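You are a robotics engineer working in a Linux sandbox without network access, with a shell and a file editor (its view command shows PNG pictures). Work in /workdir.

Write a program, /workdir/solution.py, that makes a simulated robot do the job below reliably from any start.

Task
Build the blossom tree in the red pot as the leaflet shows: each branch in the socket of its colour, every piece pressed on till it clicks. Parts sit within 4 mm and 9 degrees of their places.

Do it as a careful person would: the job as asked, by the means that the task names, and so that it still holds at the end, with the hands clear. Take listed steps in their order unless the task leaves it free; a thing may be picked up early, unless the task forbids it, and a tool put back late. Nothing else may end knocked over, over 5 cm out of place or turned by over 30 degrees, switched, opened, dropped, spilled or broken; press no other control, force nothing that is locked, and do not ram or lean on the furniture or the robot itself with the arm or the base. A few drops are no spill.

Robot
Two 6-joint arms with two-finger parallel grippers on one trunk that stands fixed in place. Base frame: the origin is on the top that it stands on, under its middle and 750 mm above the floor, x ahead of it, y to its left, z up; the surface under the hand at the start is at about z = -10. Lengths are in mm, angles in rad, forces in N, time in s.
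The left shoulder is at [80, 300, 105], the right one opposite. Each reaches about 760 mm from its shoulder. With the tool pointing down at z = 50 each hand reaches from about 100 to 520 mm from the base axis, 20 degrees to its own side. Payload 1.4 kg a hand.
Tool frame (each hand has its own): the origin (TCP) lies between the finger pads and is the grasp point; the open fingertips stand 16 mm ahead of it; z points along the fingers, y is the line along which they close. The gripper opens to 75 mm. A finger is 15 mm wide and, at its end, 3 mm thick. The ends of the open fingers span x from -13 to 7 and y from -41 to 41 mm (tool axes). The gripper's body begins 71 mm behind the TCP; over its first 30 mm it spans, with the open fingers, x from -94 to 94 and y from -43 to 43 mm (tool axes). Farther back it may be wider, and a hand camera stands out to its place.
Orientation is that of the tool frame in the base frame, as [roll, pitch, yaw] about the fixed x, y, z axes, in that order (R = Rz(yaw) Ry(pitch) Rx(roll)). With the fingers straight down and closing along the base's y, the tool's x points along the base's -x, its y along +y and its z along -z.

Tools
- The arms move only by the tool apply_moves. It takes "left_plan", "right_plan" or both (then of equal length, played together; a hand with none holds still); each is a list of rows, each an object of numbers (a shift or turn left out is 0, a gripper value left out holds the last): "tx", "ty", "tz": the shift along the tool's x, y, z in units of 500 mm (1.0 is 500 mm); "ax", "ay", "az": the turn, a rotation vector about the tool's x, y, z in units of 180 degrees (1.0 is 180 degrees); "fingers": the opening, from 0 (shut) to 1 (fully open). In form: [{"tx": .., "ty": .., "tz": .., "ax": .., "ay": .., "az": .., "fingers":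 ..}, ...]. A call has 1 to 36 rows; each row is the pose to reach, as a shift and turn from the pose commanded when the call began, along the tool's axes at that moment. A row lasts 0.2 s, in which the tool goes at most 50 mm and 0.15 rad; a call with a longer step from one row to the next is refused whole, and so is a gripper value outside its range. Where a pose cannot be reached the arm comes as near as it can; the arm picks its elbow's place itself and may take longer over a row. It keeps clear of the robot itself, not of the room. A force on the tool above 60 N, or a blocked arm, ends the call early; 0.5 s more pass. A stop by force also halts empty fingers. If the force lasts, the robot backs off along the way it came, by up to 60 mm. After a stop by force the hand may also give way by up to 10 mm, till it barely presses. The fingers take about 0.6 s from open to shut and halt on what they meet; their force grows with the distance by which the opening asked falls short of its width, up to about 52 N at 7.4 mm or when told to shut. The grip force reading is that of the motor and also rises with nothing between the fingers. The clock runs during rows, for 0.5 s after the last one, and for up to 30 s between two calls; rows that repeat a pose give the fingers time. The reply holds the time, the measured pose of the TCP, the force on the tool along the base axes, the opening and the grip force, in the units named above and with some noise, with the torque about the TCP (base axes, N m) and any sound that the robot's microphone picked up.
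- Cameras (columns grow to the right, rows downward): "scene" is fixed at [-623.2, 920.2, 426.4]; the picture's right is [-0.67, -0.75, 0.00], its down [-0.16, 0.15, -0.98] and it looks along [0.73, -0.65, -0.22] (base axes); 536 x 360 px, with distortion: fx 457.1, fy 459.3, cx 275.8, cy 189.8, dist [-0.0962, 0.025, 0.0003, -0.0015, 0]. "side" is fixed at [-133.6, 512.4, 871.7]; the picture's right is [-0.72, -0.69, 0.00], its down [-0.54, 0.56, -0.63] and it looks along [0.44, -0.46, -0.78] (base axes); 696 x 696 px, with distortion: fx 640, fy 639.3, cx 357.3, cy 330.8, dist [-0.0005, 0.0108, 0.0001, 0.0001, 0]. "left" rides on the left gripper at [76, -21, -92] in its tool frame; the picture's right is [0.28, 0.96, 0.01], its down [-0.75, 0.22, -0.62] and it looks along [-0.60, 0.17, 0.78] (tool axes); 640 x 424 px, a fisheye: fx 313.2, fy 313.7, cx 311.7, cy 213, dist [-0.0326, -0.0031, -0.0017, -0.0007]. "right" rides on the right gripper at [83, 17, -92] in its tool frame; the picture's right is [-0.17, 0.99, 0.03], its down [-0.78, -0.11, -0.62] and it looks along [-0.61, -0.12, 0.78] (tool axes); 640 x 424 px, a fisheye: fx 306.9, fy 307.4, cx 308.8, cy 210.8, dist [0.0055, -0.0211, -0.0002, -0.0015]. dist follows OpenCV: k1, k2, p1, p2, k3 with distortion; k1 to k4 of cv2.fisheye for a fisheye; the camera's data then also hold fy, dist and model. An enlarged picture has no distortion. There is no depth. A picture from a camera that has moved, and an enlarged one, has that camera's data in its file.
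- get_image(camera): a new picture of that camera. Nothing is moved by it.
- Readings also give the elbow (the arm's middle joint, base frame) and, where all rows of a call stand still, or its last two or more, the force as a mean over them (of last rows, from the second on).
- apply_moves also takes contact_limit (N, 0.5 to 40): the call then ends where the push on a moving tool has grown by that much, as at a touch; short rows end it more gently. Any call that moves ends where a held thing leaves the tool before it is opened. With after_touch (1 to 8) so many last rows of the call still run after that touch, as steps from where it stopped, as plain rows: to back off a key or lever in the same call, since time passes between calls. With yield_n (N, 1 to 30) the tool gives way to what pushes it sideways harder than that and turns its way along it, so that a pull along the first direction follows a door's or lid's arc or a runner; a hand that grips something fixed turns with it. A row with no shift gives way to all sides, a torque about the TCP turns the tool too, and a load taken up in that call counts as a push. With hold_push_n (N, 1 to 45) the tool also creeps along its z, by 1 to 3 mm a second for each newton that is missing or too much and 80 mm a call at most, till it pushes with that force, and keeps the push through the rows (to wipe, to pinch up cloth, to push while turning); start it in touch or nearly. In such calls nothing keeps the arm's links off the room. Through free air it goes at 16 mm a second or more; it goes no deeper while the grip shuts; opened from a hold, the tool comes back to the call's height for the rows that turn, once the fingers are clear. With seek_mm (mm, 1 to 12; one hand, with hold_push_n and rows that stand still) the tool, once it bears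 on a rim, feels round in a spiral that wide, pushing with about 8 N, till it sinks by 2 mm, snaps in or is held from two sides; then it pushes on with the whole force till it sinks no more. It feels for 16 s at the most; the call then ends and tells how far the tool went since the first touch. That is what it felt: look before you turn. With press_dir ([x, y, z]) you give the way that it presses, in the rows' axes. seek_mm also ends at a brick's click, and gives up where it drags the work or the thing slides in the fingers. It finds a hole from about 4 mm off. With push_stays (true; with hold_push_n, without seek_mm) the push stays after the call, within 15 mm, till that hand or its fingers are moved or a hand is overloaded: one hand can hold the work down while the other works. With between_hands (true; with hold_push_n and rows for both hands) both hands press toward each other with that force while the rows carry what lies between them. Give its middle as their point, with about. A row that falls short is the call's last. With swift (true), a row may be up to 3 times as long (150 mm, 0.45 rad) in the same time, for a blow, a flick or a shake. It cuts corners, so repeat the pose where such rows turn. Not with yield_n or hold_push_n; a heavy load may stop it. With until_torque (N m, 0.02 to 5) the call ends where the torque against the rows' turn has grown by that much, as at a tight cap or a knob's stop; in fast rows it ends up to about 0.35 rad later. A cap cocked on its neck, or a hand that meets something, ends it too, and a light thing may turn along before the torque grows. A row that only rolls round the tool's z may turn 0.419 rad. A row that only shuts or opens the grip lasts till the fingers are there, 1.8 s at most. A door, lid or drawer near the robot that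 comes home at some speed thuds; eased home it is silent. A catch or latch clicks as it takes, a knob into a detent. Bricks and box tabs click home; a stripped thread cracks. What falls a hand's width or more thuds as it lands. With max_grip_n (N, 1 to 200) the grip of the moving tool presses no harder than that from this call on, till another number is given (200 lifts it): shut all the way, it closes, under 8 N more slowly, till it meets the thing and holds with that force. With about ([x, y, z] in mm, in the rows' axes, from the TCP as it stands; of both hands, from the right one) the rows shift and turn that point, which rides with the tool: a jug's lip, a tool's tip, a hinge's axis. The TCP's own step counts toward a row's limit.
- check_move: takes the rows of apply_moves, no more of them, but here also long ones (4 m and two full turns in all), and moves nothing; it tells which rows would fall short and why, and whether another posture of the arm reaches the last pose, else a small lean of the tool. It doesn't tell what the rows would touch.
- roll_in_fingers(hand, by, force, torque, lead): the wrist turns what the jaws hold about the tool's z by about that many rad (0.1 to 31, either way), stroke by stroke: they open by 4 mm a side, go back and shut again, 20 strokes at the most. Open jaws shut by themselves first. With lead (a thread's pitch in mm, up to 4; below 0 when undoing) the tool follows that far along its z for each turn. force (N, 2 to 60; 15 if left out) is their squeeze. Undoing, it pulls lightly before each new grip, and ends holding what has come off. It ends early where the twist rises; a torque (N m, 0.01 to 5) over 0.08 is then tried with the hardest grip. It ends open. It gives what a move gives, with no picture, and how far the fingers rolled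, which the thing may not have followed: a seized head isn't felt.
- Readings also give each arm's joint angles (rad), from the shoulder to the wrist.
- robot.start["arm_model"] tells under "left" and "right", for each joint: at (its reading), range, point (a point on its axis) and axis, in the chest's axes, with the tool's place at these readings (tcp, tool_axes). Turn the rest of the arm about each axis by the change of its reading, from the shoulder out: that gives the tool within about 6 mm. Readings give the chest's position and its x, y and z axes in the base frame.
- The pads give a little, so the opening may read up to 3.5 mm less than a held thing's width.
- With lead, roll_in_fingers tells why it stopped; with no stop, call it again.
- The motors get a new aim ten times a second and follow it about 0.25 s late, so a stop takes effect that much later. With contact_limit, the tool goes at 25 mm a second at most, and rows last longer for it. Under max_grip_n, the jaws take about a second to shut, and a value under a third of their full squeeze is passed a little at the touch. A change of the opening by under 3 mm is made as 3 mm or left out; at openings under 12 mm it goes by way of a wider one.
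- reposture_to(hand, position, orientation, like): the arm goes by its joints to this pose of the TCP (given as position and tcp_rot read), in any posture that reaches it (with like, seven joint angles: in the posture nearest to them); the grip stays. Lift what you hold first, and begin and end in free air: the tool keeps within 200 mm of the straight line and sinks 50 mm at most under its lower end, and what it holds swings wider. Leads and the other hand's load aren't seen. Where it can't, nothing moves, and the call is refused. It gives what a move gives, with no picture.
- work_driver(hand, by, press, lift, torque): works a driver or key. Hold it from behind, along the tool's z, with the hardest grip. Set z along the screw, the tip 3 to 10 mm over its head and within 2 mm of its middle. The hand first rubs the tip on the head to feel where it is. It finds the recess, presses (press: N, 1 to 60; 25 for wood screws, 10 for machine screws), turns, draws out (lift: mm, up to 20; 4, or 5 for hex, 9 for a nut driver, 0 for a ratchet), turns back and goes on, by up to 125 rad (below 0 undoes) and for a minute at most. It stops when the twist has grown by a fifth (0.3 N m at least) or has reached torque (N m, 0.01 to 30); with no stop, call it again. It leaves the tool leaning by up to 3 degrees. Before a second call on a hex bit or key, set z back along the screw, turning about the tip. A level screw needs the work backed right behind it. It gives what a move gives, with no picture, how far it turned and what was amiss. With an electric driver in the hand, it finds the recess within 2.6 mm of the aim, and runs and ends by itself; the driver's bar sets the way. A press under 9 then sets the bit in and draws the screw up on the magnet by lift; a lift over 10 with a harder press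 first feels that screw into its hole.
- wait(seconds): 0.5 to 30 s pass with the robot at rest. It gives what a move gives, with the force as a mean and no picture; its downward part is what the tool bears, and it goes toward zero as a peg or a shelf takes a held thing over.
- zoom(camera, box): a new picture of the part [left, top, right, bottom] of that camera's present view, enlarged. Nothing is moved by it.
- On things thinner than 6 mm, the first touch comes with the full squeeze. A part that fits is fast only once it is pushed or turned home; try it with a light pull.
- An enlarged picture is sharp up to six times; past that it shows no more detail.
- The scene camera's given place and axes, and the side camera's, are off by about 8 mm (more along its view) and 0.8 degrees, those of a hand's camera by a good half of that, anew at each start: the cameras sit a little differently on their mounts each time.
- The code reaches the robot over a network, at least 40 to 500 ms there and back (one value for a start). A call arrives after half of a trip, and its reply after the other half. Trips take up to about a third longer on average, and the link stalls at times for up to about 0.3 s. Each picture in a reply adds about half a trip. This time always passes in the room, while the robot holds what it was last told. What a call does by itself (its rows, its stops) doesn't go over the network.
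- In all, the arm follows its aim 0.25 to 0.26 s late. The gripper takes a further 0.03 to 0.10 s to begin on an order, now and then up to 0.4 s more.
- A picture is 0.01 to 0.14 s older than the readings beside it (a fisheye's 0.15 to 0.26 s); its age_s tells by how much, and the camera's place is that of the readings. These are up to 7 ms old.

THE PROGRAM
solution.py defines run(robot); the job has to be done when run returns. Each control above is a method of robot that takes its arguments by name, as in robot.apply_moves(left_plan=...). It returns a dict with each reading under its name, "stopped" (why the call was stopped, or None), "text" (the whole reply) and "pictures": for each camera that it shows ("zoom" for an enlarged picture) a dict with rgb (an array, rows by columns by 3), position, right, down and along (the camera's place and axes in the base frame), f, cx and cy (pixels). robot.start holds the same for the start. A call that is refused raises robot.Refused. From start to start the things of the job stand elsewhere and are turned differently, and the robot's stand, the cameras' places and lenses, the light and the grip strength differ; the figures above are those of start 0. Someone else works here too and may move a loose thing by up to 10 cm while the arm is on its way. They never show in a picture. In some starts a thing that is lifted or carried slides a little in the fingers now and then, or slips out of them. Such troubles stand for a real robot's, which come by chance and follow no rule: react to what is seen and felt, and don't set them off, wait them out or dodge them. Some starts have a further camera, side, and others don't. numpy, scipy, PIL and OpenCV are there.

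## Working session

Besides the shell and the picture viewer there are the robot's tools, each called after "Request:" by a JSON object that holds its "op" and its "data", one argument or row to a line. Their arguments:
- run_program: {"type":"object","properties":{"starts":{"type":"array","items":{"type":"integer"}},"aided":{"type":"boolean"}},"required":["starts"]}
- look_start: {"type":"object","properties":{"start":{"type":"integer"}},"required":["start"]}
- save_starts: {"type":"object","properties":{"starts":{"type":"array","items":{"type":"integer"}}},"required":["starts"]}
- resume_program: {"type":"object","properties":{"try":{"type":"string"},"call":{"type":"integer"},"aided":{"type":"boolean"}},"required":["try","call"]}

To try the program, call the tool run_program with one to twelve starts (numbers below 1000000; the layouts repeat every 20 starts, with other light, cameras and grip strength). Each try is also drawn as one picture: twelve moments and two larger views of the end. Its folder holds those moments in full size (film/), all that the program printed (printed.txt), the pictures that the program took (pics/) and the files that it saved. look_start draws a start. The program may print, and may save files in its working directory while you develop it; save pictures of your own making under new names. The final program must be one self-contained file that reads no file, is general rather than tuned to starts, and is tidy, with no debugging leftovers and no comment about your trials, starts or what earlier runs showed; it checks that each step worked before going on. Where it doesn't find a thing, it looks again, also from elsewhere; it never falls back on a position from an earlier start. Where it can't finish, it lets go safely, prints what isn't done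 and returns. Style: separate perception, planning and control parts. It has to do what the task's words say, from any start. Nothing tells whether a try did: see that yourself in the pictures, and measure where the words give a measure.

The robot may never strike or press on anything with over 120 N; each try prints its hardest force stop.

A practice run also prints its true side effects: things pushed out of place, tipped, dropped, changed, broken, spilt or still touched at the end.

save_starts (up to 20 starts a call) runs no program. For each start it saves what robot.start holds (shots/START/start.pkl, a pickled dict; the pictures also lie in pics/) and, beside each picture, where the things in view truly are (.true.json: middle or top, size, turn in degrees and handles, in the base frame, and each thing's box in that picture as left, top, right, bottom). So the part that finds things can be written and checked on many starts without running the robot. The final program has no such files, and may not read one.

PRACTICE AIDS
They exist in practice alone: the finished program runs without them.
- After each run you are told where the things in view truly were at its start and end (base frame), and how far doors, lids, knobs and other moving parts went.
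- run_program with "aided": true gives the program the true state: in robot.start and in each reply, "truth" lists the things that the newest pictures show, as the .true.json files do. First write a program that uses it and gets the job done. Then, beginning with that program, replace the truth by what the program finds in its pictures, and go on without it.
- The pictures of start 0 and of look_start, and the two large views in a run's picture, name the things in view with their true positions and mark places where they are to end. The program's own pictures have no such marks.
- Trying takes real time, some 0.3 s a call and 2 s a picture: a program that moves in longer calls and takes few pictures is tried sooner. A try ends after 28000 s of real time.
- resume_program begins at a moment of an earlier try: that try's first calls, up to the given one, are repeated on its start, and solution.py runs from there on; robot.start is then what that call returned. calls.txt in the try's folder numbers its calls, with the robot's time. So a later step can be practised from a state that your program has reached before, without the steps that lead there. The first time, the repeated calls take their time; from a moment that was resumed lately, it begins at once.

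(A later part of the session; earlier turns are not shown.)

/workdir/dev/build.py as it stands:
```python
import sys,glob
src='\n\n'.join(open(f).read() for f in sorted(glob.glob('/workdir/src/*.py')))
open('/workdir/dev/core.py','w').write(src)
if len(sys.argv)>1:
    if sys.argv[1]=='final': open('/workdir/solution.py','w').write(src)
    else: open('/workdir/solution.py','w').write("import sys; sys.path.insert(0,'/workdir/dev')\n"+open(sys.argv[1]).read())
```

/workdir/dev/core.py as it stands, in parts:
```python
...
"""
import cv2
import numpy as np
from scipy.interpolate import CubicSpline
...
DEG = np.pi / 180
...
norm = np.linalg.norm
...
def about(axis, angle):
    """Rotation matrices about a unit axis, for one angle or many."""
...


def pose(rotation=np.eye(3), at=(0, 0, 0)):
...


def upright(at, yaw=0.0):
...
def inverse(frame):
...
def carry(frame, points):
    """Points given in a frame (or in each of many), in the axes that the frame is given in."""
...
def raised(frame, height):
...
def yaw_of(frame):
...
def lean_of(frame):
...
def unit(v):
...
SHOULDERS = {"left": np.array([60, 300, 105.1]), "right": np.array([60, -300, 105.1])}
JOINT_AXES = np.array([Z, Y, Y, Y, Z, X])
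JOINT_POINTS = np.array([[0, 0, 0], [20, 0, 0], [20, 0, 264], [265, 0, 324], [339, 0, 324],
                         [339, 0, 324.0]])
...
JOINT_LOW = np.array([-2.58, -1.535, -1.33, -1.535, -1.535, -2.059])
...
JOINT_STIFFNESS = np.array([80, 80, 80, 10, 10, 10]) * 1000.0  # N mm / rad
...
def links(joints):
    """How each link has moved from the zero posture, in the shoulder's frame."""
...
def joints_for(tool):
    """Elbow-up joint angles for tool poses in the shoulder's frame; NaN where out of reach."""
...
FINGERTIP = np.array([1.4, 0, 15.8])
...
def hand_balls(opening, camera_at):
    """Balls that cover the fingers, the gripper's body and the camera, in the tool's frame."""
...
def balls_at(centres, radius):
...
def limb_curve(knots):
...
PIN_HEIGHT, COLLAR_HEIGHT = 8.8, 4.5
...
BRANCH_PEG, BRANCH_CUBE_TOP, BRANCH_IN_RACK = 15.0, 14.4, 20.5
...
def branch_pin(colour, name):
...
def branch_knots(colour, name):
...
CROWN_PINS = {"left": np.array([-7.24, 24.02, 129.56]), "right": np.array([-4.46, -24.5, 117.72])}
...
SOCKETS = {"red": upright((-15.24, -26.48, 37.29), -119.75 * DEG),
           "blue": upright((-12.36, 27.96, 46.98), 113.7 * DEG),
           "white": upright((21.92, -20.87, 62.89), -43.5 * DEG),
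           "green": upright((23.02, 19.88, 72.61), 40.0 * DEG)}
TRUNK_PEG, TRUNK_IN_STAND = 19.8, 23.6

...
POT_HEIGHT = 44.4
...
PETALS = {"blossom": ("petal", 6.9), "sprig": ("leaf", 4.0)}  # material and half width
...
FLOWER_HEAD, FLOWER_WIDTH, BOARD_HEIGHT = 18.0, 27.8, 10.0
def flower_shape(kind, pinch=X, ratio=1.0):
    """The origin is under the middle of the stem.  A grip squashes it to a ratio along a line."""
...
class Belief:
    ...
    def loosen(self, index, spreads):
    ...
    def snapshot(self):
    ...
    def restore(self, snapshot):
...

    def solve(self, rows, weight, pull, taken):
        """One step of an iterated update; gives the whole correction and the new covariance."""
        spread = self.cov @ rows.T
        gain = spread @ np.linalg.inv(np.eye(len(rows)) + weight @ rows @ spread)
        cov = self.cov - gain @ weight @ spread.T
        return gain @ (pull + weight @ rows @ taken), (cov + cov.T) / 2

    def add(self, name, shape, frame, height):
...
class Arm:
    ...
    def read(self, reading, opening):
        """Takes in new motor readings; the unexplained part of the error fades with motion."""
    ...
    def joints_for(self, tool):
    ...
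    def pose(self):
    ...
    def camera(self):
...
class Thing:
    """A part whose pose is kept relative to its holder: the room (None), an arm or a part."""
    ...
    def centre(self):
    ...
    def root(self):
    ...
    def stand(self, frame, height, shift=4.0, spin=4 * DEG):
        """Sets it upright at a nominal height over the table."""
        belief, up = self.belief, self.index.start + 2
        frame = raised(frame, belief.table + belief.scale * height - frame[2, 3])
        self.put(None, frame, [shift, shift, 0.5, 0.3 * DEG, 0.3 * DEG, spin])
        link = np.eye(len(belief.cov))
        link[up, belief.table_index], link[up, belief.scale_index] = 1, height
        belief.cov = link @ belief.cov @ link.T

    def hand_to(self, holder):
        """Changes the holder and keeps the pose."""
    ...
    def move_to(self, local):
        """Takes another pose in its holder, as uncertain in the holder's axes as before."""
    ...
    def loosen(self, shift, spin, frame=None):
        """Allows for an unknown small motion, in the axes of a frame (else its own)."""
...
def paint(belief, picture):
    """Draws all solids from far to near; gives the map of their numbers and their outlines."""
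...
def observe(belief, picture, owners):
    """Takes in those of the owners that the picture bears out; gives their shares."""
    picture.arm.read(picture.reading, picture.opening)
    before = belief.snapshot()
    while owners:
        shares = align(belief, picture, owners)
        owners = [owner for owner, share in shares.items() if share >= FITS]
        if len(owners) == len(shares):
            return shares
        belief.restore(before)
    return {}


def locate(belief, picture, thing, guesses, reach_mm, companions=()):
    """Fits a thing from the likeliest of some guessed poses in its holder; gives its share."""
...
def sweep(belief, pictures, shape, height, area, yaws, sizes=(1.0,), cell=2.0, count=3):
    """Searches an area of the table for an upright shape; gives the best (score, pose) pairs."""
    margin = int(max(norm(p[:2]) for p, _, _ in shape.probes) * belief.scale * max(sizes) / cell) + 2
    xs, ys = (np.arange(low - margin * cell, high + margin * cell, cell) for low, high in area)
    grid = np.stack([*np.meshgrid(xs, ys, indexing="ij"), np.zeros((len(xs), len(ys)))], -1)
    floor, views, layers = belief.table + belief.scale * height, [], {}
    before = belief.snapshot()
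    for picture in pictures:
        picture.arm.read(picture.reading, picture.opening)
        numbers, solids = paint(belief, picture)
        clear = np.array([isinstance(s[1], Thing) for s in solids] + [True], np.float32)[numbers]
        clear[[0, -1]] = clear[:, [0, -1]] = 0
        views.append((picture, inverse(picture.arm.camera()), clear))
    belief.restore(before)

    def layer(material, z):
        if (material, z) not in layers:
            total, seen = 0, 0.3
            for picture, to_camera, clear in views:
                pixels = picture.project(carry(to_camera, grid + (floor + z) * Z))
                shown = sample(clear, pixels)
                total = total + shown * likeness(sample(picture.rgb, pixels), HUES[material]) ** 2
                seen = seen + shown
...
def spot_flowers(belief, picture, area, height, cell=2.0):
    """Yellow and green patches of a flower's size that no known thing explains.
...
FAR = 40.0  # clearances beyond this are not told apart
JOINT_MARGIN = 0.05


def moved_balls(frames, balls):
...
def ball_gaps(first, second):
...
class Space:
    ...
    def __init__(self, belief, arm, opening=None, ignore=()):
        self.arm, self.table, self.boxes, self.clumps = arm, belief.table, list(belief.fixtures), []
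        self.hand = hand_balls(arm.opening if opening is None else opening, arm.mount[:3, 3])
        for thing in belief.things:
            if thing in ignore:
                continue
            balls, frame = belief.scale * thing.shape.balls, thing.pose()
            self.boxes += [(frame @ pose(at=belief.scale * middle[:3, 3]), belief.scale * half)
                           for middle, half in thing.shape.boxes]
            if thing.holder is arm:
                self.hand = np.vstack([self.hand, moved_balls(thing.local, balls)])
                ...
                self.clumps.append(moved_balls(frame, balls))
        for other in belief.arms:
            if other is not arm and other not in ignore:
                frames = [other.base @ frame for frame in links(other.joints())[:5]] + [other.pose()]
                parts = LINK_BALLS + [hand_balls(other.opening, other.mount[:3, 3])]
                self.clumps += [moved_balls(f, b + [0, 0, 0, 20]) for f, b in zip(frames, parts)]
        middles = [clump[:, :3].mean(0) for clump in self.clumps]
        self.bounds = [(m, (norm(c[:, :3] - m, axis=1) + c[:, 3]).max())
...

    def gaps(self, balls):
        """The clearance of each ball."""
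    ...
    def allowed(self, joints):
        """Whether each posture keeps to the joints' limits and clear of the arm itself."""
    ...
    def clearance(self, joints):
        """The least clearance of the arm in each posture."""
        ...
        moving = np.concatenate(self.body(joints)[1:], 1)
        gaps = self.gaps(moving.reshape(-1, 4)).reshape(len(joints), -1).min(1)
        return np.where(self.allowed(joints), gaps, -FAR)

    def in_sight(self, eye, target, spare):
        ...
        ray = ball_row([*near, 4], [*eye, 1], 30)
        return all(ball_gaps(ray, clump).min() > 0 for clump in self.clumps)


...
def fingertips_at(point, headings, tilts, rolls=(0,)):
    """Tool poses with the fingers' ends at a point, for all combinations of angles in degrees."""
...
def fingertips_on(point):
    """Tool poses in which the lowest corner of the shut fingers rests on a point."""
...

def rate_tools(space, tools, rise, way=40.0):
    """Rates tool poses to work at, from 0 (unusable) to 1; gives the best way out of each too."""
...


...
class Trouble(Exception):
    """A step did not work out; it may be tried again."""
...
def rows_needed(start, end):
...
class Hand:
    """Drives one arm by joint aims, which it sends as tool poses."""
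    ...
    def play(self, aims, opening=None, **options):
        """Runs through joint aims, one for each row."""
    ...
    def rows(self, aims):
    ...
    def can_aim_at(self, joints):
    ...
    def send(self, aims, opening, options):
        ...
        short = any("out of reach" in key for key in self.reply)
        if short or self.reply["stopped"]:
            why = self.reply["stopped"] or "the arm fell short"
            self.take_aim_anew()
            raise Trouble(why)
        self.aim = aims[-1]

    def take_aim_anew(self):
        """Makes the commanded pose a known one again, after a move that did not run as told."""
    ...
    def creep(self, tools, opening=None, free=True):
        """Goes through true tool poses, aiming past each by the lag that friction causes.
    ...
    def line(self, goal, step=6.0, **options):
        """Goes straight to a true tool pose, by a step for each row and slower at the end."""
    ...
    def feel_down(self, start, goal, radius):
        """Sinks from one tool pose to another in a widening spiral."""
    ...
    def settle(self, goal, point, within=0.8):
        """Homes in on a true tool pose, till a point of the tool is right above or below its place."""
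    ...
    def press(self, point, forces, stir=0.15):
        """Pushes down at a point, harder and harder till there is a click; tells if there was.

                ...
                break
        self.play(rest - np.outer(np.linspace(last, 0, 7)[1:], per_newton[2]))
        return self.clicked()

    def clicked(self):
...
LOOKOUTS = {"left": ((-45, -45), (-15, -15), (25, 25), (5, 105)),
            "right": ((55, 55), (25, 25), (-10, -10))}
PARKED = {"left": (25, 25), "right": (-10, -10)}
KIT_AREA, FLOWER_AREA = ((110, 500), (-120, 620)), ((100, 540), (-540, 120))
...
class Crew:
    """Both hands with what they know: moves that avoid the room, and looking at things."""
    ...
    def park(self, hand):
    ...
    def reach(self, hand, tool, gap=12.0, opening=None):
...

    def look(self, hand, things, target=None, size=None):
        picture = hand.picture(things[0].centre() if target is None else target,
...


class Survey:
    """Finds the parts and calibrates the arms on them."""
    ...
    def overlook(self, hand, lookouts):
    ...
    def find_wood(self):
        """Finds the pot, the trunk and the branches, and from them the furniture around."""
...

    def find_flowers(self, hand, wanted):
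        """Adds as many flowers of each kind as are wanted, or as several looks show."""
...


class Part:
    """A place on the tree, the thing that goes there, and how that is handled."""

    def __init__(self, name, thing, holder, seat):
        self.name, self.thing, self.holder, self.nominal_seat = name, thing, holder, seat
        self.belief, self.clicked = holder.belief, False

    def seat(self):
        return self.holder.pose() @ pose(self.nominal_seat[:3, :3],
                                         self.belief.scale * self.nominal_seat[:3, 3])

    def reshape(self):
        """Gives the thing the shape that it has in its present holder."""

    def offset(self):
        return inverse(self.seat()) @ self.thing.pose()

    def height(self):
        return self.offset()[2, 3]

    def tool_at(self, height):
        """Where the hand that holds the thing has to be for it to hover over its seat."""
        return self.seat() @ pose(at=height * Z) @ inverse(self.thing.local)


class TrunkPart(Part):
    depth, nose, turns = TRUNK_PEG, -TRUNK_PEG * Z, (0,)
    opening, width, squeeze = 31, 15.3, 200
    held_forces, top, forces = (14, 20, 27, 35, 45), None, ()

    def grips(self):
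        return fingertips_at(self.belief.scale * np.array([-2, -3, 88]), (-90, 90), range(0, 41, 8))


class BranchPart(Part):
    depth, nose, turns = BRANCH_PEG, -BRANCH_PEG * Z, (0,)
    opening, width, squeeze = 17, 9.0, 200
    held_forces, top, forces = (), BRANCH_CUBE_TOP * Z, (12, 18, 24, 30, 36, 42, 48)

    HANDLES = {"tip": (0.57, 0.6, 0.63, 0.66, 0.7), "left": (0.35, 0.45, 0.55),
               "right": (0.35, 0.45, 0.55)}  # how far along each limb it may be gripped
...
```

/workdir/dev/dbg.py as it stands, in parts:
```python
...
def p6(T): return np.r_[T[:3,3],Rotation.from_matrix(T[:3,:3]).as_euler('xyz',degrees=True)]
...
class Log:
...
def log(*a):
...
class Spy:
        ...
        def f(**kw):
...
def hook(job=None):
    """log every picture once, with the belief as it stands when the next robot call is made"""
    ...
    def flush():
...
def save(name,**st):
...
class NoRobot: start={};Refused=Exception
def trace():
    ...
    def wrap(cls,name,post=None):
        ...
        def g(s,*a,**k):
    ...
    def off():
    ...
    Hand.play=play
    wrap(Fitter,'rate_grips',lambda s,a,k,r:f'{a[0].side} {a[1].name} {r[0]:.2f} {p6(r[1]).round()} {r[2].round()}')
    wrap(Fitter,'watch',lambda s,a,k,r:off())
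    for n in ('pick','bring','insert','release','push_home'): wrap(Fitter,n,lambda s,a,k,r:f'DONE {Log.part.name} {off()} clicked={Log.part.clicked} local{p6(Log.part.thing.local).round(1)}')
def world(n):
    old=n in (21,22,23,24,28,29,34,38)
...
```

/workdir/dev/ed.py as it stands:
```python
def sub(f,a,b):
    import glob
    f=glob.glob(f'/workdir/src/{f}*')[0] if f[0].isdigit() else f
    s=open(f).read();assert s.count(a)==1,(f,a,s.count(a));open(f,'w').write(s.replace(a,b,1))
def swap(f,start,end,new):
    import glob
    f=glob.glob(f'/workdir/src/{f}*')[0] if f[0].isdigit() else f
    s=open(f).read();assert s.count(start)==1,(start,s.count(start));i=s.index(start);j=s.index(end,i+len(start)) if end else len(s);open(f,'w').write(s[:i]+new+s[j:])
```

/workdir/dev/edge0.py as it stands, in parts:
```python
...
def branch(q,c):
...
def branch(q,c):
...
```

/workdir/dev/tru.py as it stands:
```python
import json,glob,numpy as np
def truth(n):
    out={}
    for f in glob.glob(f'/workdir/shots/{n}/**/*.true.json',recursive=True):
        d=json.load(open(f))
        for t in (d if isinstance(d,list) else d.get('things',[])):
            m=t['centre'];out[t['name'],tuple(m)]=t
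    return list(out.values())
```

View /workdir/view/a.png

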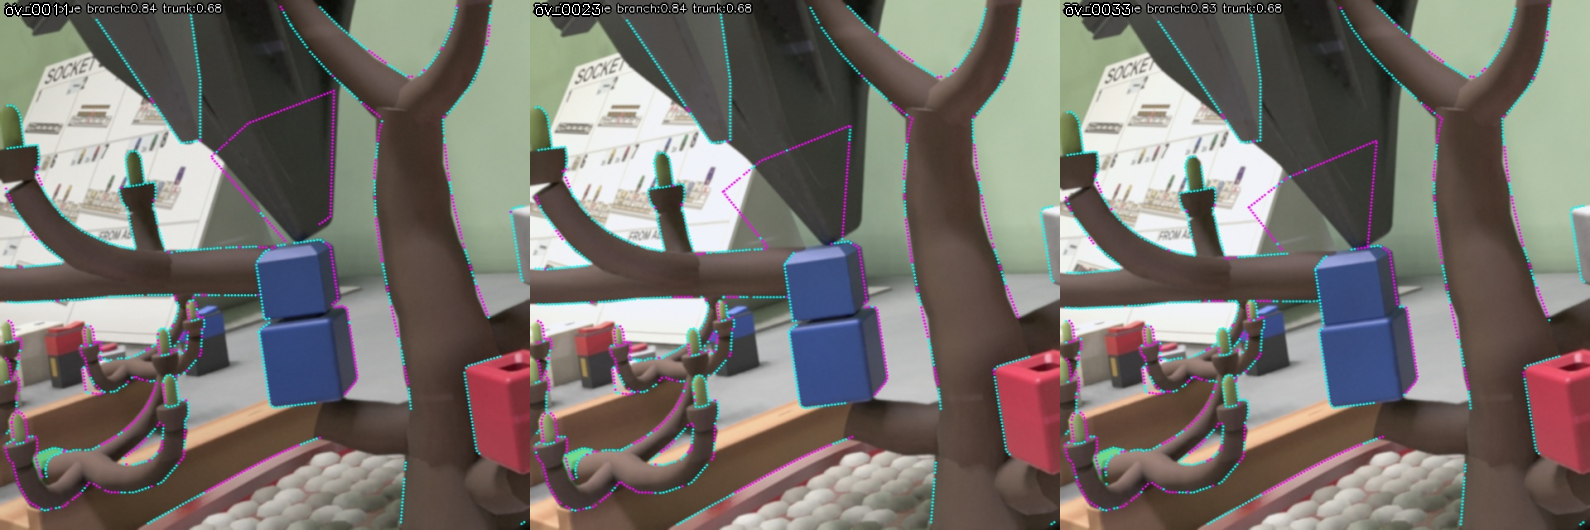

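```bash
cd /workdir/dev; cat > q.py <<'EOF'
from ed import *
swap('40','def rate_tools(',None,'''def way_out(space, tool, enough=AMPLE):
    """The straight way back from a tool pose that keeps most clear: its clearance and the way."""
    back, best = -tool[:3, 2], (-np.inf, None)
    for way in 40 * unit(np.array([Z + back, Z, back, back + tool[:3, 0]])):
        along = space.clearance(space.arm.joints_for(pose(at=np.outer([0.25, 0.5, 1], way)) @ tool))
        best = max(best, (min(along.min(), 0.7 * along[-1]), way), key=lambda option: option[0])
        if best[0] >= enough and along[-1] > 11:
            break
    return best


def strain(arm, joints, point, force):
    """How far past the joints their aims have to lie for a force at a point."""
    frames, torques = [arm.base @ frame for frame in links(joints)], []
    for frame, axis, pivot in zip(frames, JOINT_AXES, JOINT_POINTS):
        lever = point - frame[..., :3, :3] @ pivot - frame[..., :3, 3]
        torques.append((np.cross(lever, force) * (frame[..., :3, :3] @ axis)).sum(-1))
    return np.stack(torques, -1) / JOINT_STIFFNESS


def rate_pressing(space, tools, point, force):
    """Rates from 0 to 1 how well the arm can press down on a point from each of some tool poses."""
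    joints = space.arm.joints_for(tools)
    past = strain(space.arm, joints, point, -force * Z)
    possible = space.arm.room(joints + past) > 0.002 * force
    possible[possible] = space.allowed((joints + past)[possible])
    return np.where(possible, np.exp(-(norm(past, axis=1) / 0.55) ** 2), 0)


def rate_tools(space, tools, rise, weights=1.0):
    """Rates tool poses to work at, from 0 (unusable) to their weights."""
    arm = space.arm
    joints = arm.joints_for(tools)
    room = np.minimum(arm.room(joints), arm.room(arm.joints_for(raised(tools, rise))))
    bent = np.clip((joints[:, 2] - JOINT_LOW[2] - 0.3) / 0.3, 0, 1)
    usable = (room > JOINT_MARGIN) & (abs(joints[:, 4]) < 1.1)
    ratings = np.where(usable, weights * np.tanh(room / 0.17) * bent, 0)
    chosen = np.flatnonzero(ratings)
    for i, gap in zip(chosen, np.minimum(space.clearance(joints[chosen]), AMPLE)):
        if gap > 1:
            gap = min(gap, way_out(space, tools[i], gap)[0])
        ratings[i] *= max(gap - 1, 0) / (AMPLE - 1)
    return ratings


def rate_presses(space, point, force):
    """Tool poses for pressing on a point with the shut fingers, and their ratings."""
    tools = fingertips_on(point)
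    return tools, rate_tools(space, raised(tools, 8), 10, rate_pressing(space, tools, point, force))
''')
sub('40','JOINT_MARGIN = 0.05\n','AMPLE = 7.5  # a clearance that is as good as any for close work\nJOINT_MARGIN = 0.05\n')
sub('40','.reshape(len(joints), -1).min(1)\n        return np.where(self.allowed','.reshape(moving.shape[:2]).min(1)\n        return np.where(self.allowed')
sub('00','import cv2\n','from contextlib import contextmanager\nfrom copy import copy\n\nimport cv2\n')
sub('30','''    def solve(self, rows''','''    @contextmanager
    def imagining(self):
        """Whatever is changed in the belief meanwhile is undone afterwards."""
        before = self.snapshot()
        try:
            yield
        finally:
            self.restore(before)

    def solve(self, rows''')
sub('30','''    before = belief.snapshot()
    for picture in pictures:
        picture.arm.read(picture.reading, picture.opening)
        numbers, solids = paint(belief, picture)
        clear = np.array([isinstance(s[1], Thing) for s in solids] + [True], np.float32)[numbers]
        clear[[0, -1]] = clear[:, [0, -1]] = 0
        views.append((picture, inverse(picture.arm.camera()), clear))
    belief.restore(before)
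''','''    for picture in pictures:
        with belief.imagining():
            picture.arm.read(picture.reading, picture.opening)
            numbers, solids = paint(belief, picture)
            clear = np.float32([isinstance(s[1], Thing) for s in solids] + [True])[numbers]
            clear[[0, -1]] = clear[:, [0, -1]] = 0
            views.append((picture, inverse(picture.arm.camera()), clear))
''')
sub('50','''        if short or self.reply["stopped"]:
            why = self.reply["stopped"] or "the arm fell short"
            self.take_aim_anew()
            raise Trouble(why)
''','''        if short or self.reply["stopped"]:
            why = self.reply["stopped"] or "the arm fell short"
            self.take_aim_anew()
            raise Trouble(why)
''')
sub('60','''    def look(self, hand,''','''    def back_off(self, hand):
        """Draws a hand straight back if it is close to something."""
        space, tool = self.space(hand), hand.arm.pose()
        if space.clearance(hand.arm.joints())[0] < 12:
            hand.line(pose(at=way_out(space, tool)[1]) @ tool, 8.0)

    def look(self, hand,''')
sub('60','''"right": ((55, 55), (25, 25), (-10, -10))}''','''"right": ((55, 55), (25, 25), (-10, -10), (-40, 65), (50, -55))}''')
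swap('60','    def find_flowers(',None,'''    def find_flowers(self, flowers):
        """Looks for loose flowers afresh; those that are not found stay out of the belief."""
        belief, hand, missing = self.belief, self.crew.right, list(flowers)
        for aside in (0, 12, -12):
            pictures = self.overlook(hand, np.add(LOOKOUTS[hand.side], aside))
            belief.things = [thing for thing in belief.things if thing not in missing]
            height = belief.scale * (BOARD_HEIGHT + FLOWER_HEAD)
            spots = [spot for picture in pictures
                     for spot in spot_flowers(belief, picture, FLOWER_AREA, height)]
            for score, kind, place in sorted(spots, key=lambda spot: -spot[0]):
                flower = next((flower for flower in missing if flower.name == kind), None)
                if flower and score > 0.34 and self.crew.space(hand).gaps(balls_at([place], 10)) > 0:
                    flower.stand(upright(place), BOARD_HEIGHT)
                    belief.things.append(flower)
                    missing.remove(flower)
            if not missing:
                break
''')
sub('30','''        belief, up = self.belief, self.index.start + 2
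''','''        belief, up, self.turn_known = self.belief, self.index.start + 2, False
''')
open('/workdir/src/70_fitting.py','w').write('''class Part:
    """A place on the tree, the thing that goes there, and how that is handled."""

    def __init__(self, name, thing, holder, seat):
        self.name, self.thing, self.holder, self.nominal_seat = name, thing, holder, seat
        self.belief, self.clicked, self.taken_from = holder.belief, False, None

    def seat(self):
        if self.holder is None:
            return self.nominal_seat
        return self.holder.pose() @ pose(self.nominal_seat[:3, :3],
                                         self.belief.scale * self.nominal_seat[:3, 3])

    def elsewhere(self, place):
        """The task of setting the thing down at a place in the room instead."""
        other = copy(self)
        other.holder, other.nominal_seat, other.held_forces = None, place, (1,)
        return other

    def imagine_seated(self):
        self.thing.holder, self.thing.local = self.holder, self.seat()
        if self.holder is not None:
            self.thing.local = inverse(self.holder.pose()) @ self.seat()

    def reshape(self):
        """Gives the thing the shape that it has in its present holder."""

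    def offset(self):
        return inverse(self.seat()) @ self.thing.pose()

    def height(self):
        return self.offset()[2, 3]

    def tool_at(self, height):
        """Where the hand that holds the thing has to be for it to hover over its seat."""
        return self.seat() @ pose(at=height * Z) @ inverse(self.thing.local)


class TrunkPart(Part):
    depth, nose, turns = TRUNK_PEG, -TRUNK_PEG * Z, (0,)
    opening, width, squeeze = 31, 15.3, 200
    held_forces, top, forces = (12, 19, 26, 33, 40, 48), TRUNK_FORK, (20, 28, 35, 42, 49, 56)

    def grips(self):
        return fingertips_at(self.belief.scale * np.array([-2, -3, 88]), (-90, 90), range(0, 41, 8))


class BranchPart(Part):
    depth, nose, turns = BRANCH_PEG, -BRANCH_PEG * Z, (0,)
    opening, width, squeeze = 17, 9.0, 200
    held_forces, top, forces = (), BRANCH_CUBE_TOP * Z, (12, 20, 28, 35, 42, 49, 56)

    HANDLES = {"tip": (0.57, 0.6, 0.63, 0.66, 0.7), "left": (0.35, 0.45, 0.55),
               "right": (0.35, 0.45, 0.55)}  # how far along each limb it may be gripped

    def __init__(self, colour, branch, trunk):
        super().__init__(f"{colour} branch", branch, trunk, SOCKETS[colour])
        self.colour = colour

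    def grips(self):
        """Across the limb or a twig, where the shut fingers miss the rest of the branch."""
        scale, grips = self.belief.scale, []
        balls, shut = scale * self.thing.shape.balls, hand_balls(scale * self.width, -200 * Z)
        for name, shares in self.HANDLES.items():
            curve = limb_curve(branch_knots(self.colour, name))
            for share in shares:
                point, along = scale * curve(share)[:3], unit(curve(share, 1)[:3])
                heading = np.arctan2(along[1], along[0]) / DEG
                spins = pose(about(along, np.arange(-36, 37, 9) * DEG), point)
                tools = fingertips_at((0, 0, 0), (heading, heading + 180), range(-15, 41, 5))
                tools = (spins[:, None] @ tools @ pose(at=7 * Z)).reshape(-1, 4, 4)
                grips += [t for t in tools if ball_gaps(balls, moved_balls(t, shut)).min() > -0.8]
        return np.array(grips)


class FlowerPart(Part):
    depth, nose, turns = PIN_HEIGHT, np.zeros(3), range(0, 360, 15)
    opening, width, squeeze = 44, 26.0, 10
    held_forces, top, forces = (2.5, 4, 5.5, 7, 9, 12), 19 * Z, (4, 5.5, 7, 9, 12, 16)

    def __init__(self, flower, holder, twig, pin):
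        super().__init__(f"{flower.name} on the {holder.name} ({twig})", flower, holder, pose(at=pin))

    def reshape(self):
        thing, ratio = self.thing, 1.0
        if isinstance(thing.holder, Arm):
            ratio = min(1.0, thing.holder.opening / self.belief.scale / FLOWER_WIDTH)
        thing.shape = flower_shape(thing.name, thing.local[1, :3], ratio)

    def grips(self):
        return fingertips_at(self.belief.scale * 16 * Z, self.turns, (15, 25, 35)) @ pose(at=7 * Z)


class Chooser:
    """Plans with which hand, and how, a part is gripped, placed and pressed."""

    def __init__(self, crew):
        self.crew, self.belief = crew, crew.belief

    def space(self, hand, opening):
        """The room that a hand has once the other one is out of its way."""
        return self.crew.space(hand, opening=opening, ignore=self.belief.arms)

    def rate_picking(self, hand, part, grips):
        return rate_tools(self.space(hand, part.opening), part.thing.pose() @ grips, part.depth + 6)

    def rate_placing(self, hand, part, grips):
        with self.belief.imagining():
            part.imagine_seated()
            space, tools = self.space(hand, part.opening), part.seat() @ grips
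            weights = rate_pressing(space, tools, part.seat()[:3, 3], max(part.held_forces, default=0))
            return rate_tools(space, tools, part.depth + 6, weights)

    def best_grip(self, hand, part):
        """The rating of the best grip for both picking and placing, and that grip."""
        grips, count = part.grips(), len(part.turns)
        placing = self.rate_placing(hand, part, grips).reshape(count, -1).max(0)
        ways = norm(hand.arm.joints_for(part.thing.pose() @ grips) - hand.arm.joints(), axis=1)
        ratings = self.rate_picking(hand, part, grips) * np.tile(placing, count)
        best = np.argmax(ratings * (1 - 0.1 * np.tanh(np.nan_to_num(ways))))
        return ratings[best], grips[best]

    def turn_seat(self, hand, part):
        """Turns a round part's seat to suit the hand that holds its thing; gives the rating."""
        turned = upright((0, 0, 0), np.array(part.turns) * DEG)
        grips = turned @ inverse(part.thing.local)
        bends = norm(hand.arm.joints_for(part.seat() @ grips)[:, 4:], axis=1)
        ratings = self.rate_placing(hand, part, grips) * (1 - 0.1 * np.nan_to_num(bends))
        part.nominal_seat = part.nominal_seat @ turned[ratings.argmax()]
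        return ratings.max()

    def best_press(self, hands, points, force):
        """The hand and the tool pose that are best for pressing on one of some points."""
        options = [(rating, hand, tool, point) for hand in hands for point in points
                   for tool, rating in zip(*rate_presses(self.space(hand, 0), point, force)) if rating]
        for _, hand, tool, point in sorted(options, key=lambda option: -option[0])[:30]:
            joints = hand.arm.joints_for(tool)
            if hand.can_aim_at(joints + strain(hand.arm, joints, point, -force * Z)):
                return hand, tool
        raise Trouble("there is no room to press")

    def ease(self, parts):
        """How much room there is for the hardest step with some parts; from 1 up it is ample."""
        hands, least = self.crew.hands, np.inf
        with self.belief.imagining():
            for part in parts:
                if isinstance(part, FlowerPart):
                    rating = 3 * max(self.rate_placing(h, part, part.grips()).max() for h in hands)
                    part.imagine_seated()
                else:
                    rating = 18 * max(self.best_grip(hand, part)[0] for hand in hands)
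                    part.imagine_seated()
                    load = part.thing.point(part.top), part.forces[-1]
                    rating = min(rating, 10 * max(rate_presses(self.space(hand, 0), *load)[1].max()
                                                  for hand in hands))
                least = min(least, rating)
        return least


class Fitter:
    """Picks up parts, puts them on their seats and presses them home."""

    def __init__(self, crew, chooser):
        self.crew, self.belief, self.chooser = crew, crew.belief, chooser

    def see(self, hand, part, shift, spin):
        """Looks at a part's thing, which may have moved a little; tells whether it is there."""
        thing = part.thing
        part.reshape()
        thing.loosen(shift, spin, hand.arm.pose() if thing.holder is hand.arm else None)
        picture = hand.picture(thing.centre(), 1.25 * thing.shape.size + 20)
        if len(part.turns) > 1 and not thing.turn_known:
            guesses = thing.local @ upright((0, 0, 0), np.arange(0, 72, 12) * DEG)
            thing.turn_known = locate(self.belief, picture, thing, guesses, 8.0) > 0
            return thing.turn_known
        return thing in observe(self.belief, picture, [thing])

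    def pick(self, hand, part):
        crew, thing, arm = self.crew, part.thing, hand.arm
        crew.park(crew.other(hand))
        for share in (1.0, 0.45):
            rating, grip = self.chooser.best_grip(hand, part)
            if rating <= 0:
                raise Trouble(f"there is no room to grip the {thing.name}")
            _, way = way_out(crew.space(hand, opening=part.opening), thing.pose() @ grip, 2.0)
            hover = pose(at=way) @ thing.pose() @ grip
            if share == 1 or rows_needed(arm.pose(), hover) > 0.7:
                crew.reach(hand, hover, opening=part.opening)
            if share < 1:
                hand.line(pose(at=share * way) @ thing.pose() @ grip)
            if not self.see(hand, part, [0.5, 0.5, 0.2], 0.5 * DEG):
                raise Trouble(f"the {thing.name} is not where it was")
        hand.line(thing.pose() @ grip)
        hand.settle(thing.pose() @ grip, FINGERTIP, 1.2)
        hand.grip(0, part.squeeze)
        if abs(arm.opening - self.belief.scale * part.width) > 6:
            raise Trouble(f"the fingers missed the {thing.name}")
        part.taken_from = thing.pose()
        thing.hand_to(arm)
        hand.line(raised(arm.pose(), part.depth + 8))
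        if not self.see(hand, part, 1.0, 3 * DEG):
            raise Trouble(f"the {thing.name} is not in the hand")

    def watch(self, hands, part):
        """Measures a thing against its seat."""
        thing, seat, seen, tree = part.thing, part.seat()[:3, 3], {None}, []
        if part.holder:
            pot = part.holder.root()
            pot.loosen([0.3, 0.3, 0], [0, 0, 0.2 * DEG])
            tree = [t for t in self.belief.things if t.root() is pot and t is not thing]
        part.reshape()
        for hand in hands if tree else hands[:1]:
            seen.update(self.crew.look(hand, [thing] + tree, (seat + thing.centre()) / 2,
                                       thing.shape.size + 50))
        for wanted in (thing, part.holder):
            if wanted not in seen:
                raise Trouble(f"the {wanted.name} is not where it should be")

    def bring(self, hand, part):
        """Carries a thing to above its seat and brings the other hand's camera to watch it."""
        crew, helper = self.crew, self.crew.other(hand)
        if self.chooser.turn_seat(hand, part) <= 0:
            raise Trouble(f"the {part.thing.name} cannot be placed as it is held")
        crew.park(helper)
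        crew.reach(hand, part.tool_at(part.depth + 9), 10.0)
        if part.holder:
            target = part.seat()[:3, 3] + part.depth * Z
            own = unit(target - hand.arm.camera()[:3, 3])
            crew.face(helper, target, (140, 280), cost=lambda joints, directions: (
                abs(directions @ own) + 0.15 * norm(joints - helper.arm.joints(), axis=1)))

    def insert(self, hand, part):
        """Feels a hovering thing onto its seat, and presses it on if its grip allows that."""
        thing, depth = part.thing, self.belief.scale * part.depth
        hands, hand.heard = [hand, self.crew.other(hand)], ""
        thing.loosen([2.5, 0.4, 2.5], np.array([2, 4, 2]) * DEG, hand.arm.pose())
        self.watch(hands, part)
        for radius in (1.5, 2.0, 2.5):
            hand.line(part.tool_at(depth + 4))
            thing.loosen(0.3, 0.7 * DEG, hand.arm.pose())
            self.watch(hands, part)
            hand.settle(part.tool_at(depth + 3), carry(thing.local, self.belief.scale * part.nose), 1.0)
            hand.feel_down(part.tool_at(depth + 1.5), part.tool_at(depth - 6), radius)
            if part.height() < depth - 3.2:
                hand.line(part.tool_at(0.5), 3.0, free=False)
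                if part.height() < 4:
                    part.clicked = hand.clicked() or hand.press(part.seat()[:3, 3], part.held_forces)
                    return
        raise Trouble(f"the {part.name} does not go on")

    def release(self, hand, part):
        part.thing.hand_to(part.holder)
        part.reshape()
        hand.grip(part.opening)
        self.crew.back_off(hand)
        self.check_seated([hand, self.crew.other(hand)], part)

    def check_seated(self, hands, part):
        part.thing.loosen(1.0, 2 * DEG)
        self.watch(hands, part)
        offset = part.offset()
        if part.holder and (norm(offset[:3, 3]) > 3.5 or lean_of(offset) > 8 * DEG):
            raise Trouble(f"the {part.name} does not sit right")

    def push_home(self, part):
        """Presses a thing on with the shut fingers of the hand that is best placed for it."""
        crew, thing, planned = self.crew, part.thing, part.thing.point(part.top)
        hand, planned_tool = self.chooser.best_press(crew.hands, [planned], part.forces[-1])

        def tool(height):
            return pose(at=thing.point(part.top) - planned + height * Z) @ planned_tool

        crew.park(crew.other(hand))
        _, way = way_out(crew.space(hand, opening=0), tool(8))
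        crew.reach(hand, pose(at=way) @ tool(8), 10.0, opening=0)
        hand.line(tool(8))
        self.watch([hand], part)
        hand.settle(tool(3), FINGERTIP)
        hand.line(tool(-0.5), 2.0, free=False)
        part.clicked = hand.press(thing.point(part.top), part.forces)
        hand.line(tool(8), free=False)
        crew.back_off(hand)
        self.check_seated([hand], part)
''')
sub('20','TRUNK_PEG, TRUNK_IN_STAND = 19.8, 23.6','TRUNK_PEG, TRUNK_IN_STAND, TRUNK_FORK = 19.8, 23.6, np.array([-1.0, -2.0, 96.0])')
sub('50','''        self.play(rest - np.outer(np.linspace(last, 0, 7)[1:], per_newton[2]))
''','''        if last:
            self.play(rest - np.outer(np.linspace(last, 0, 7)[1:], per_newton[2]))
''')
open('/workdir/src/80_run.py','w').write('''# The leaflet's order, and what goes on each twig.
BRANCH_ORDER = ("blue", "red", "green", "white")
FLOWER_ORDER = ("red", "blue", "white", "green")
TWIG_FLOWERS = {"right": "sprig", "left": "blossom", "tip": "blossom"}
ATTEMPTS = 6


class Builder:
    """Works through the leaflet, and sorts things out when a step goes wrong."""

    def __init__(self, robot):
        self.crew = Crew(robot)
        self.belief, self.survey, self.chooser = self.crew.belief, Survey(self.crew), Chooser(self.crew)
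        self.fitter = Fitter(self.crew, self.chooser)
        self.pot, self.flowers, self.todo, self.board = None, [], [], []

    def take_stock(self):
        self.pot, trunk, branches = self.survey.find_wood()
        pins = [(kind, branches[colour], twig, branch_pin(colour, twig))
                for colour in FLOWER_ORDER for twig, kind in TWIG_FLOWERS.items()]
        pins += [("blossom", trunk, twig, CROWN_PINS[twig]) for twig in ("right", "left")]
        self.flowers = [Thing(self.belief, kind, flower_shape(kind)) for kind, *_ in pins]
        self.todo = [TrunkPart("trunk", trunk, self.pot, np.eye(4))]
        self.todo += [BranchPart(colour, branches[colour], trunk) for colour in BRANCH_ORDER]
        self.todo += [FlowerPart(flower, *pin[1:]) for flower, pin in zip(self.flowers, pins)]
        self.survey.find_flowers(self.flowers)
        self.board = [flower.centre() for flower in self.loose_flowers()]

    def loose_flowers(self):
        return [f for f in self.flowers if f.holder is None and f in self.belief.things]

    def holding(self, part):
        return next((hand for hand in self.crew.hands if part.thing.holder is hand.arm), None)

    def turn_tree(self, hand):
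        """Turns the pot a little by the trunk, if the work would else be too cramped."""
        pot, options = self.pot, []
        space = self.crew.space(hand, ignore=[pot])
        for angle in np.array([0, -12, -22, 12, 22]) * DEG:
            spins = pot.pose() @ upright((0, 0, 0), np.linspace(0, angle, 13)) @ inverse(pot.pose())
            if space.clearance(hand.arm.joints_for(spins @ hand.arm.pose())).min() > 3:
                with self.belief.imagining():
                    pot.local = spins[-1] @ pot.local
                    self.todo[0].imagine_seated()
                    options.append((self.chooser.ease(self.todo[1:]) - abs(angle), angle, spins))
                if options[-1][0] + abs(angle) >= 1:
                    break
        _, angle, spins = max(options, key=lambda option: option[0], default=(0, 0, None))
        if angle:
            pot.hand_to(hand.arm)
            try:
                hand.creep(spins @ hand.arm.pose(), free=False)
                hand.line(hand.arm.pose(), free=False)
            finally:
                pot.stand(upright(pot.pose()[:3, 3], yaw_of(pot.pose())), POT_HEIGHT, 1.5, 2 * DEG)

    def take_flower(self, part, flower):
        """Makes a loose flower that of a part, in exchange for the one that was meant for it."""
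        next(other for other in self.todo if other.thing is flower).thing = part.thing
        part.thing = flower

    def choose_flower(self, hand, part):
        """Gives a part a flower that a hand grips well, and the rating of that grip.

        The flowers nearest to the left hand are kept for it, as it reaches few of them.
        """
        flowers = [flower for flower in self.loose_flowers() if flower.name == part.thing.name]
        flowers.sort(key=lambda flower: norm(flower.centre() - SHOULDERS["left"]),
                     reverse=hand is self.crew.right)
        best = (0.0, part.thing)
        for flower in flowers:
            self.take_flower(part, flower)
            rating = self.chooser.rate_picking(hand, part, part.grips()).max()
            best = max(best, (rating, flower), key=lambda option: option[0])
            if rating > 0.5:
                break
        self.take_flower(part, best[1])
        return best[0]

    def relay(self, giver, part):
        """Lets one hand stand a flower on a free place of the table for the other one."""
        crew, chooser, best = self.crew, self.chooser, (0.0, None)
        places = np.array([[x, y, self.belief.table] for x in range(120, 460, 30)
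                           for y in range(-200, 300, 30)])
        room = np.minimum(chooser.space(giver, 0).gaps(balls_at(places + 40 * Z, 0)),
                          cdist(places, self.board).min(1) - 70)
        places = places[room > 35]
        for place in places[np.argsort(norm(places - [280, 0, 0], axis=1))]:
            stop = part.elsewhere(upright(place))
            rating = min(chooser.rate_placing(hand, stop, part.grips()).max() for hand in crew.hands)
            best = max(best, (rating, stop), key=lambda option: option[0])
            if rating > 0.6:
                break
        if best[1] is None:
            raise Trouble(f"there is no place to pass the {part.thing.name} on")
        self.fitter.pick(giver, best[1])
        part.taken_from = best[1].taken_from
        self.set_down(giver, best[1])

    def set_down(self, hand, stop):
        self.fitter.bring(hand, stop)
        self.fitter.insert(hand, stop)
        self.fitter.release(hand, stop)

    def fetch(self, part):
        """Gets a part's thing into a hand that can place it."""
        crew, chooser = self.crew, self.chooser
        if isinstance(part, FlowerPart):
            left, right = (chooser.rate_placing(h, part, part.grips()).max() for h in crew.hands)
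            hand = crew.right if right > min(left, 0.4) else crew.left
            own = self.choose_flower(hand, part) * (chooser.best_grip(hand, part)[0] > 0.05)
            if own < 0.3 and self.choose_flower(crew.other(hand), part) > own:
                self.relay(crew.other(hand), part)
            self.choose_flower(hand, part)
        else:
            hand = max(crew.hands, key=lambda h: chooser.best_grip(h, part)[0])
        if part.thing not in self.belief.things:
            raise Trouble(f"no {part.thing.name} was found")
        self.fitter.pick(hand, part)
        return hand

    def advance(self, part):
        """Does what is left to do for a part."""
        if part.thing.holder is not part.holder:
            hand = self.holding(part) or self.fetch(part)
            if not part.clicked:
                self.fitter.bring(hand, part)
                self.fitter.insert(hand, part)
                if part.clicked and part.holder is self.pot:
                    self.turn_tree(hand)
            self.fitter.release(hand, part)
        if not part.clicked:
            self.fitter.push_home(part)
        if not part.clicked:
            raise Trouble(f"the {part.name} did not click")

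    def recover(self, part):
        raise Trouble("no recovery")

    def mount(self, part):
        for attempt in range(ATTEMPTS):
            try:
                if attempt:
                    self.recover(part)
                return self.advance(part)
            except Trouble as trouble:
                print(f"{part.name}: {trouble}")
        raise Trouble(f"the {part.name} could not be fitted")

    def build(self):
        while self.todo:
            self.mount(self.todo[0])
            self.todo.pop(0)

    def leave(self):
        for hand in self.crew.hands:
            self.crew.back_off(hand)
            self.crew.park(hand)


def run(robot):
    builder = Builder(robot)
    try:
        builder.take_stock()
        builder.build()
    except Trouble as trouble:
        print(f"Stopped: {trouble}.")
        print("Not done:", ", ".join(part.name for part in builder.todo) or "the whole tree")
    builder.leave()
''')
swap('dbg.py',"    wrap(Fitter,'rate_grips'","def world(",'''    wrap(Chooser,'turn_seat',lambda s,a,k,r:f'{a[0].side} {r:.2f}')
    wrap(Chooser,'ease',lambda s,a,k,r:f'{r:.2f}')
    wrap(Chooser,'best_press',lambda s,a,k,r:f'{r[0].side}')
    wrap(Builder,'turn_tree',lambda s,a,k,r:p6(s.pot.pose()))
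    wrap(Builder,'choose_flower',lambda s,a,k,r:f'{a[0].side} {r:.2f} {a[1].thing.centre().round()}')
    wrap(Survey,'find_flowers',lambda s,a,k,r:f'{sum(f in s.belief.things for f in a[0])}/{len(a[0])}')
    wrap(Fitter,'watch',lambda s,a,k,r:off())
    fc=Crew.face
    def face(s,*a,**k):
        r=fc(s,*a,**k)
        if not r: log('NOFACE')
        return r
    Crew.face=face
    for n in ('pick','bring','insert','release','push_home'): wrap(Fitter,n,lambda s,a,k,r:f'DONE {off()} clicked={Log.part.clicked} local{p6(Log.part.thing.local).round(1)}')
    for n in ('advance','recover','relay'): wrap(Builder,n)
    mo=Builder.mount
    def mount(s,part):
        save(str(19-len(s.todo)),b=s,crew=s.crew);log('PART',19-len(s.todo),part.name);return mo(s,part)
    Builder.mount=mount
''')
EOF
python3 q.py; cat > e6.py <<'EOF'
from dbg import *
def run(robot):
    hook();trace();core.run(Spy(robot));log('end');Log.flush()
EOF
python3 build.py e6.py; python3 -m pyflakes core.py 2>&1 | head; cat fake.py
```

```text
python3.13: No module named pyflakes
from dbg import *
import json
def world(k,rng=None):
    T=[]
    for f in __import__('glob').glob(f'/workdir/shots/{k}/pics/*.true.json'):
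        d=json.load(open(f));T+=d if isinstance(d,list) else d['things']
    t=[x for x in T if x['name']=='tree trunk'][0];B=Belief();B.scale=t['size'][2]/158.3;B.table=t['foot_top_z'][0]-3.5
    for s,m in (('left',[76,-21,-92]),('right',[83,17,-92])):
        M=frame_of([[0.28,.96,.01],[-.75,.22,-.62],[-.6,.17,.78]] if s=='left' else [[-.17,.99,.03],[-.78,-.11,-.62],[-.61,-.12,.78]],m)
        B.arms.append(Arm(B,s,M,joints_for(pose(tool_turn(0,.16),(235,0,80)))))
    F=upright(t['centre'],(t['yaw']+92.3)*DEG)@pose(at=(-4,0,0));rng=rng or np.random.default_rng(k)
    trunk=B.add('trunk',trunk_shape(),F,TRUNK_IN_STAND)
    pot=B.add('pot',pot_shape(),F@upright((-128+rng.uniform(-15,15),-15+rng.uniform(-25,25),0),rng.uniform(-15,15)*DEG),POT_HEIGHT)
    br={c:B.add(c,branch_shape(c),F@upright((*p,0),-90*DEG),BRANCH_IN_RACK) for c,p in dict(red=(-120,334),blue=(-28,197),white=(-25,333),green=(-124,200)).items()}
    B.fixtures=ROBOT_FIXTURES+furniture(trunk,br.values());fl={}
    for x in T:
        if x['name'].split()[-1] in PETALS: fl[tuple(x['centre'])]=x['name'].split()[-1]
    fl=[B.add(n,flower_shape(n),upright(c),BOARD_HEIGHT) for c,n in fl.items()]
    return B,pot,trunk,br,fl
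def sc(B,T): T=T.copy();T[...,:3,3]*=B.scale;return T
def ang(T): return '(%4d %3d %3d)'%tuple((Rotation.from_matrix(T[:3,:3]@np.diag([-1.,1,-1])).as_euler('ZXY',degrees=True)*[1,1,-1])[[0,2,1]].round())
```

```bash
cd /workdir/dev; cat > mock.py <<'EOF'
from dbg import *
from tru import truth
import sys,io,contextlib,traceback
def job(n):
    st=world(n);crew=st['crew'];B=crew.belief;rng=np.random.default_rng(n);ev=[];t0=time.time();rows=[0]
    B.things=[t for t in B.things if t.name not in PETALS]
    def send(s,aims,opening,options):
        s.aim=aims[-1];op=s.arm.opening;rows[0]+=len(aims)+4
        if opening is not None: op=opening if opening or 'max_grip_n' not in options else b.todo[0].width
        s.arm.read(s.aim-s.bias-s.drag*s.friction,op)
    Hand.send=send;Hand.picture=lambda *a:None;Hand.can_aim_at=lambda *a:True;Hand.press=lambda s,p,f,**k:bool(f)
    core.observe=lambda B,p,o:{x:.9 for x in o}
    def loc(B,p,t,g,*a,**k): t.move_to(g[rng.integers(min(6,len(g)))]);return .9
    core.locate=loc
    class C(Crew):
        def __new__(c,r): return crew
    core.Crew=C;b=Builder(None);core.Crew=Crew
    b.survey.find_wood=lambda:(st['pot'],st['trunk'],st['br'])
    T=truth(n-20);P=[np.array(t['centre']) for t in T if t['name'].split()[-1] in PETALS]
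    from scipy.spatial import Delaunay
    lo,hi=np.min(P,0)-12,np.max(P,0)+12
    for k in range(100000):
        if len(P)==14: break
        p=rng.uniform(lo,hi)
        if norm((P-p)[:,:2],axis=1).min()>46 and norm(p[:2]-[60,-300])>115: P.append(p)
    def ff(fl):
        for f,i in zip(fl,rng.permutation(14)): f.stand(upright(P[i]),BOARD_HEIGHT);B.things.append(f)
    b.survey.find_flowers=ff
    fc=crew.face
    def face(*a,**k):
        r=fc(*a,**k)
        if not r: ev.append('!noface')
        return r
    crew.face=face
    pk=b.fitter.pick
    def pick(h,p): ev.append(h.side[0] if p.holder else '>');pk(h,p)
    b.fitter.pick=pick
    def mount(p):
        try: b.advance(p)
        except Trouble as t: ev.append(f'[{p.name}: {t} @{traceback.extract_tb(t.__traceback__)[-2].name}]');raise
    b.mount=mount
    y0=yaw_of(st['pot'].pose())
    try: b.take_stock();b.build();b.leave()
    except Trouble as t: ev.append('FAIL')
    return f'{n} turn{(yaw_of(st["pot"].pose())-y0)/DEG:.0f} '+''.join(ev)+f' {time.time()-t0:.0f}s robot {rows[0]*.2:.0f}s'
if __name__=='__main__':
    from multiprocessing import Pool
    for s in Pool(2,maxtasksperchild=1).imap(job,[int(a) for a in sys.argv[1:]] or range(20,40)): print(s,flush=True)
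EOF
export OMP_NUM_THREADS=1; python3 mock.py 20 31 2>&1 | tail -20
```

```text
/workdir/dev/core.py:1364: RuntimeWarning: divide by zero encountered in scalar divide
  lag *= min(1, 0.7 * DEG / norm(lag))
/workdir/dev/core.py:1364: RuntimeWarning: divide by zero encountered in scalar divide
  lag *= min(1, 0.7 * DEG / norm(lag))
20 turn0 lllllr!nofacer!nofacer!nofacer!nofacer!nofacel!nofacer!nofacer!nofacer!nofacel!nofacel!nofacel!nofacer!nofacer!noface 47s robot 739s
31 turn-22 lllllr!nofacer!nofacer!nofacel!nofacel!nofacel!nofacer!nofacer!nofacer!nofacel!nofacel!nofacel!nofacer!nofacel!noface 75s robot 782s
```

```bash
cd /workdir/dev; cat > q.py <<'EOF'
from ed import *
sub('40','''        for other in belief.arms:
            if other is not arm''','''        self.opaque = list(self.clumps)
        for other in belief.arms:
            if other is not arm''')
sub('40','''                self.clumps += [moved_balls(f, b + [0, 0, 0, 20]) for f, b in zip(frames, parts)]
''','''                self.opaque += [moved_balls(frame, balls) for frame, balls in zip(frames, parts)]
                self.clumps += [balls + [0, 0, 0, 20] for balls in self.opaque[-len(parts):]]
''')
sub('40','> 0 for clump in self.clumps)','> 0 for clump in self.opaque)')
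sub('50','lag *= min(1, 0.7 * DEG / norm(lag))','lag /= max(1, norm(lag) / (0.7 * DEG))')
EOF
python3 q.py; python3 build.py; export OMP_NUM_THREADS=1; timeout 570 python3 mock.py 2>&1 | tail -20
```

```text
20 turn0 lllllrrrr!nofacer!nofacelrrrlllrr!noface 44s robot 844s
21 turn0 lllllrrrrr!nofacer!nofacerrrrr!nofacelrr 41s robot 882s
22 turn-12 lll!nofacellrrrr!nofacer!nofacelrrr!nofacelllrr!noface 60s robot 853s
23 turn0 lllllrrrrr!nofacelrrrrllrr 43s robot 872s
24 turn0 lllllrrrrrr!nofacerrrrrr!nofacer!nofacer!noface 35s robot 826s
25 turn22 rllllrrrr!nofacerlr!nofacerrr!nofacer!nofacerrr!noface 104s robot 864s
26 turn0 rllllrrrrrrrrrr[sprig on the green branch (right): there is no room to grip the sprig @pick]FAIL 40s robot 683s
27 turn0 rllllrrrrr!nofacer!nofacerrrr[sprig on the green branch (right): there is no room to grip the sprig @pick]FAIL 42s robot 659s
28 turn0 lll!nofacellrrrlr!nofacelrrr!nofacelllrr!noface 49s robot 824s
29 turn0 lllllrrrrr!nofacelrrr!nofacerllrr!noface 52s robot 845s
30 turn0 lll!nofacellrrrrr!nofacer!nofacerrrlllrr!noface 49s robot 853s
31 turn-22 lllllrrrlllrrrlllr!nofacel 90s robot 906s
32 turn0 lllllrrrlr!nofacelrrrlllrr 53s robot 884s
33 turn0 lll!nofacellrrrrr!nofacer!nofacerrrrr!nofacelrr!noface 61s robot 858s
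34 turn0 lllllrrrrrlrrrrrlr!nofacer!noface 53s robot 862s
35 turn-12 lllllrrr>lllrrr>lllr!nofacel 51s robot 964s
36 turn0 lll!nofacellrrrlr!nofacelrrrlllrr 38s robot 840s
37 turn-12 lllllrrrlllrrr!nofacelllr!nofacel 48s robot 886s
38 turn0 lll!nofacel!nofacelrrrlllrrrlllrr!noface 39s robot 838s
39 turn0 rllllrrrrrrrrrrrrrr 46s robot 869s
```

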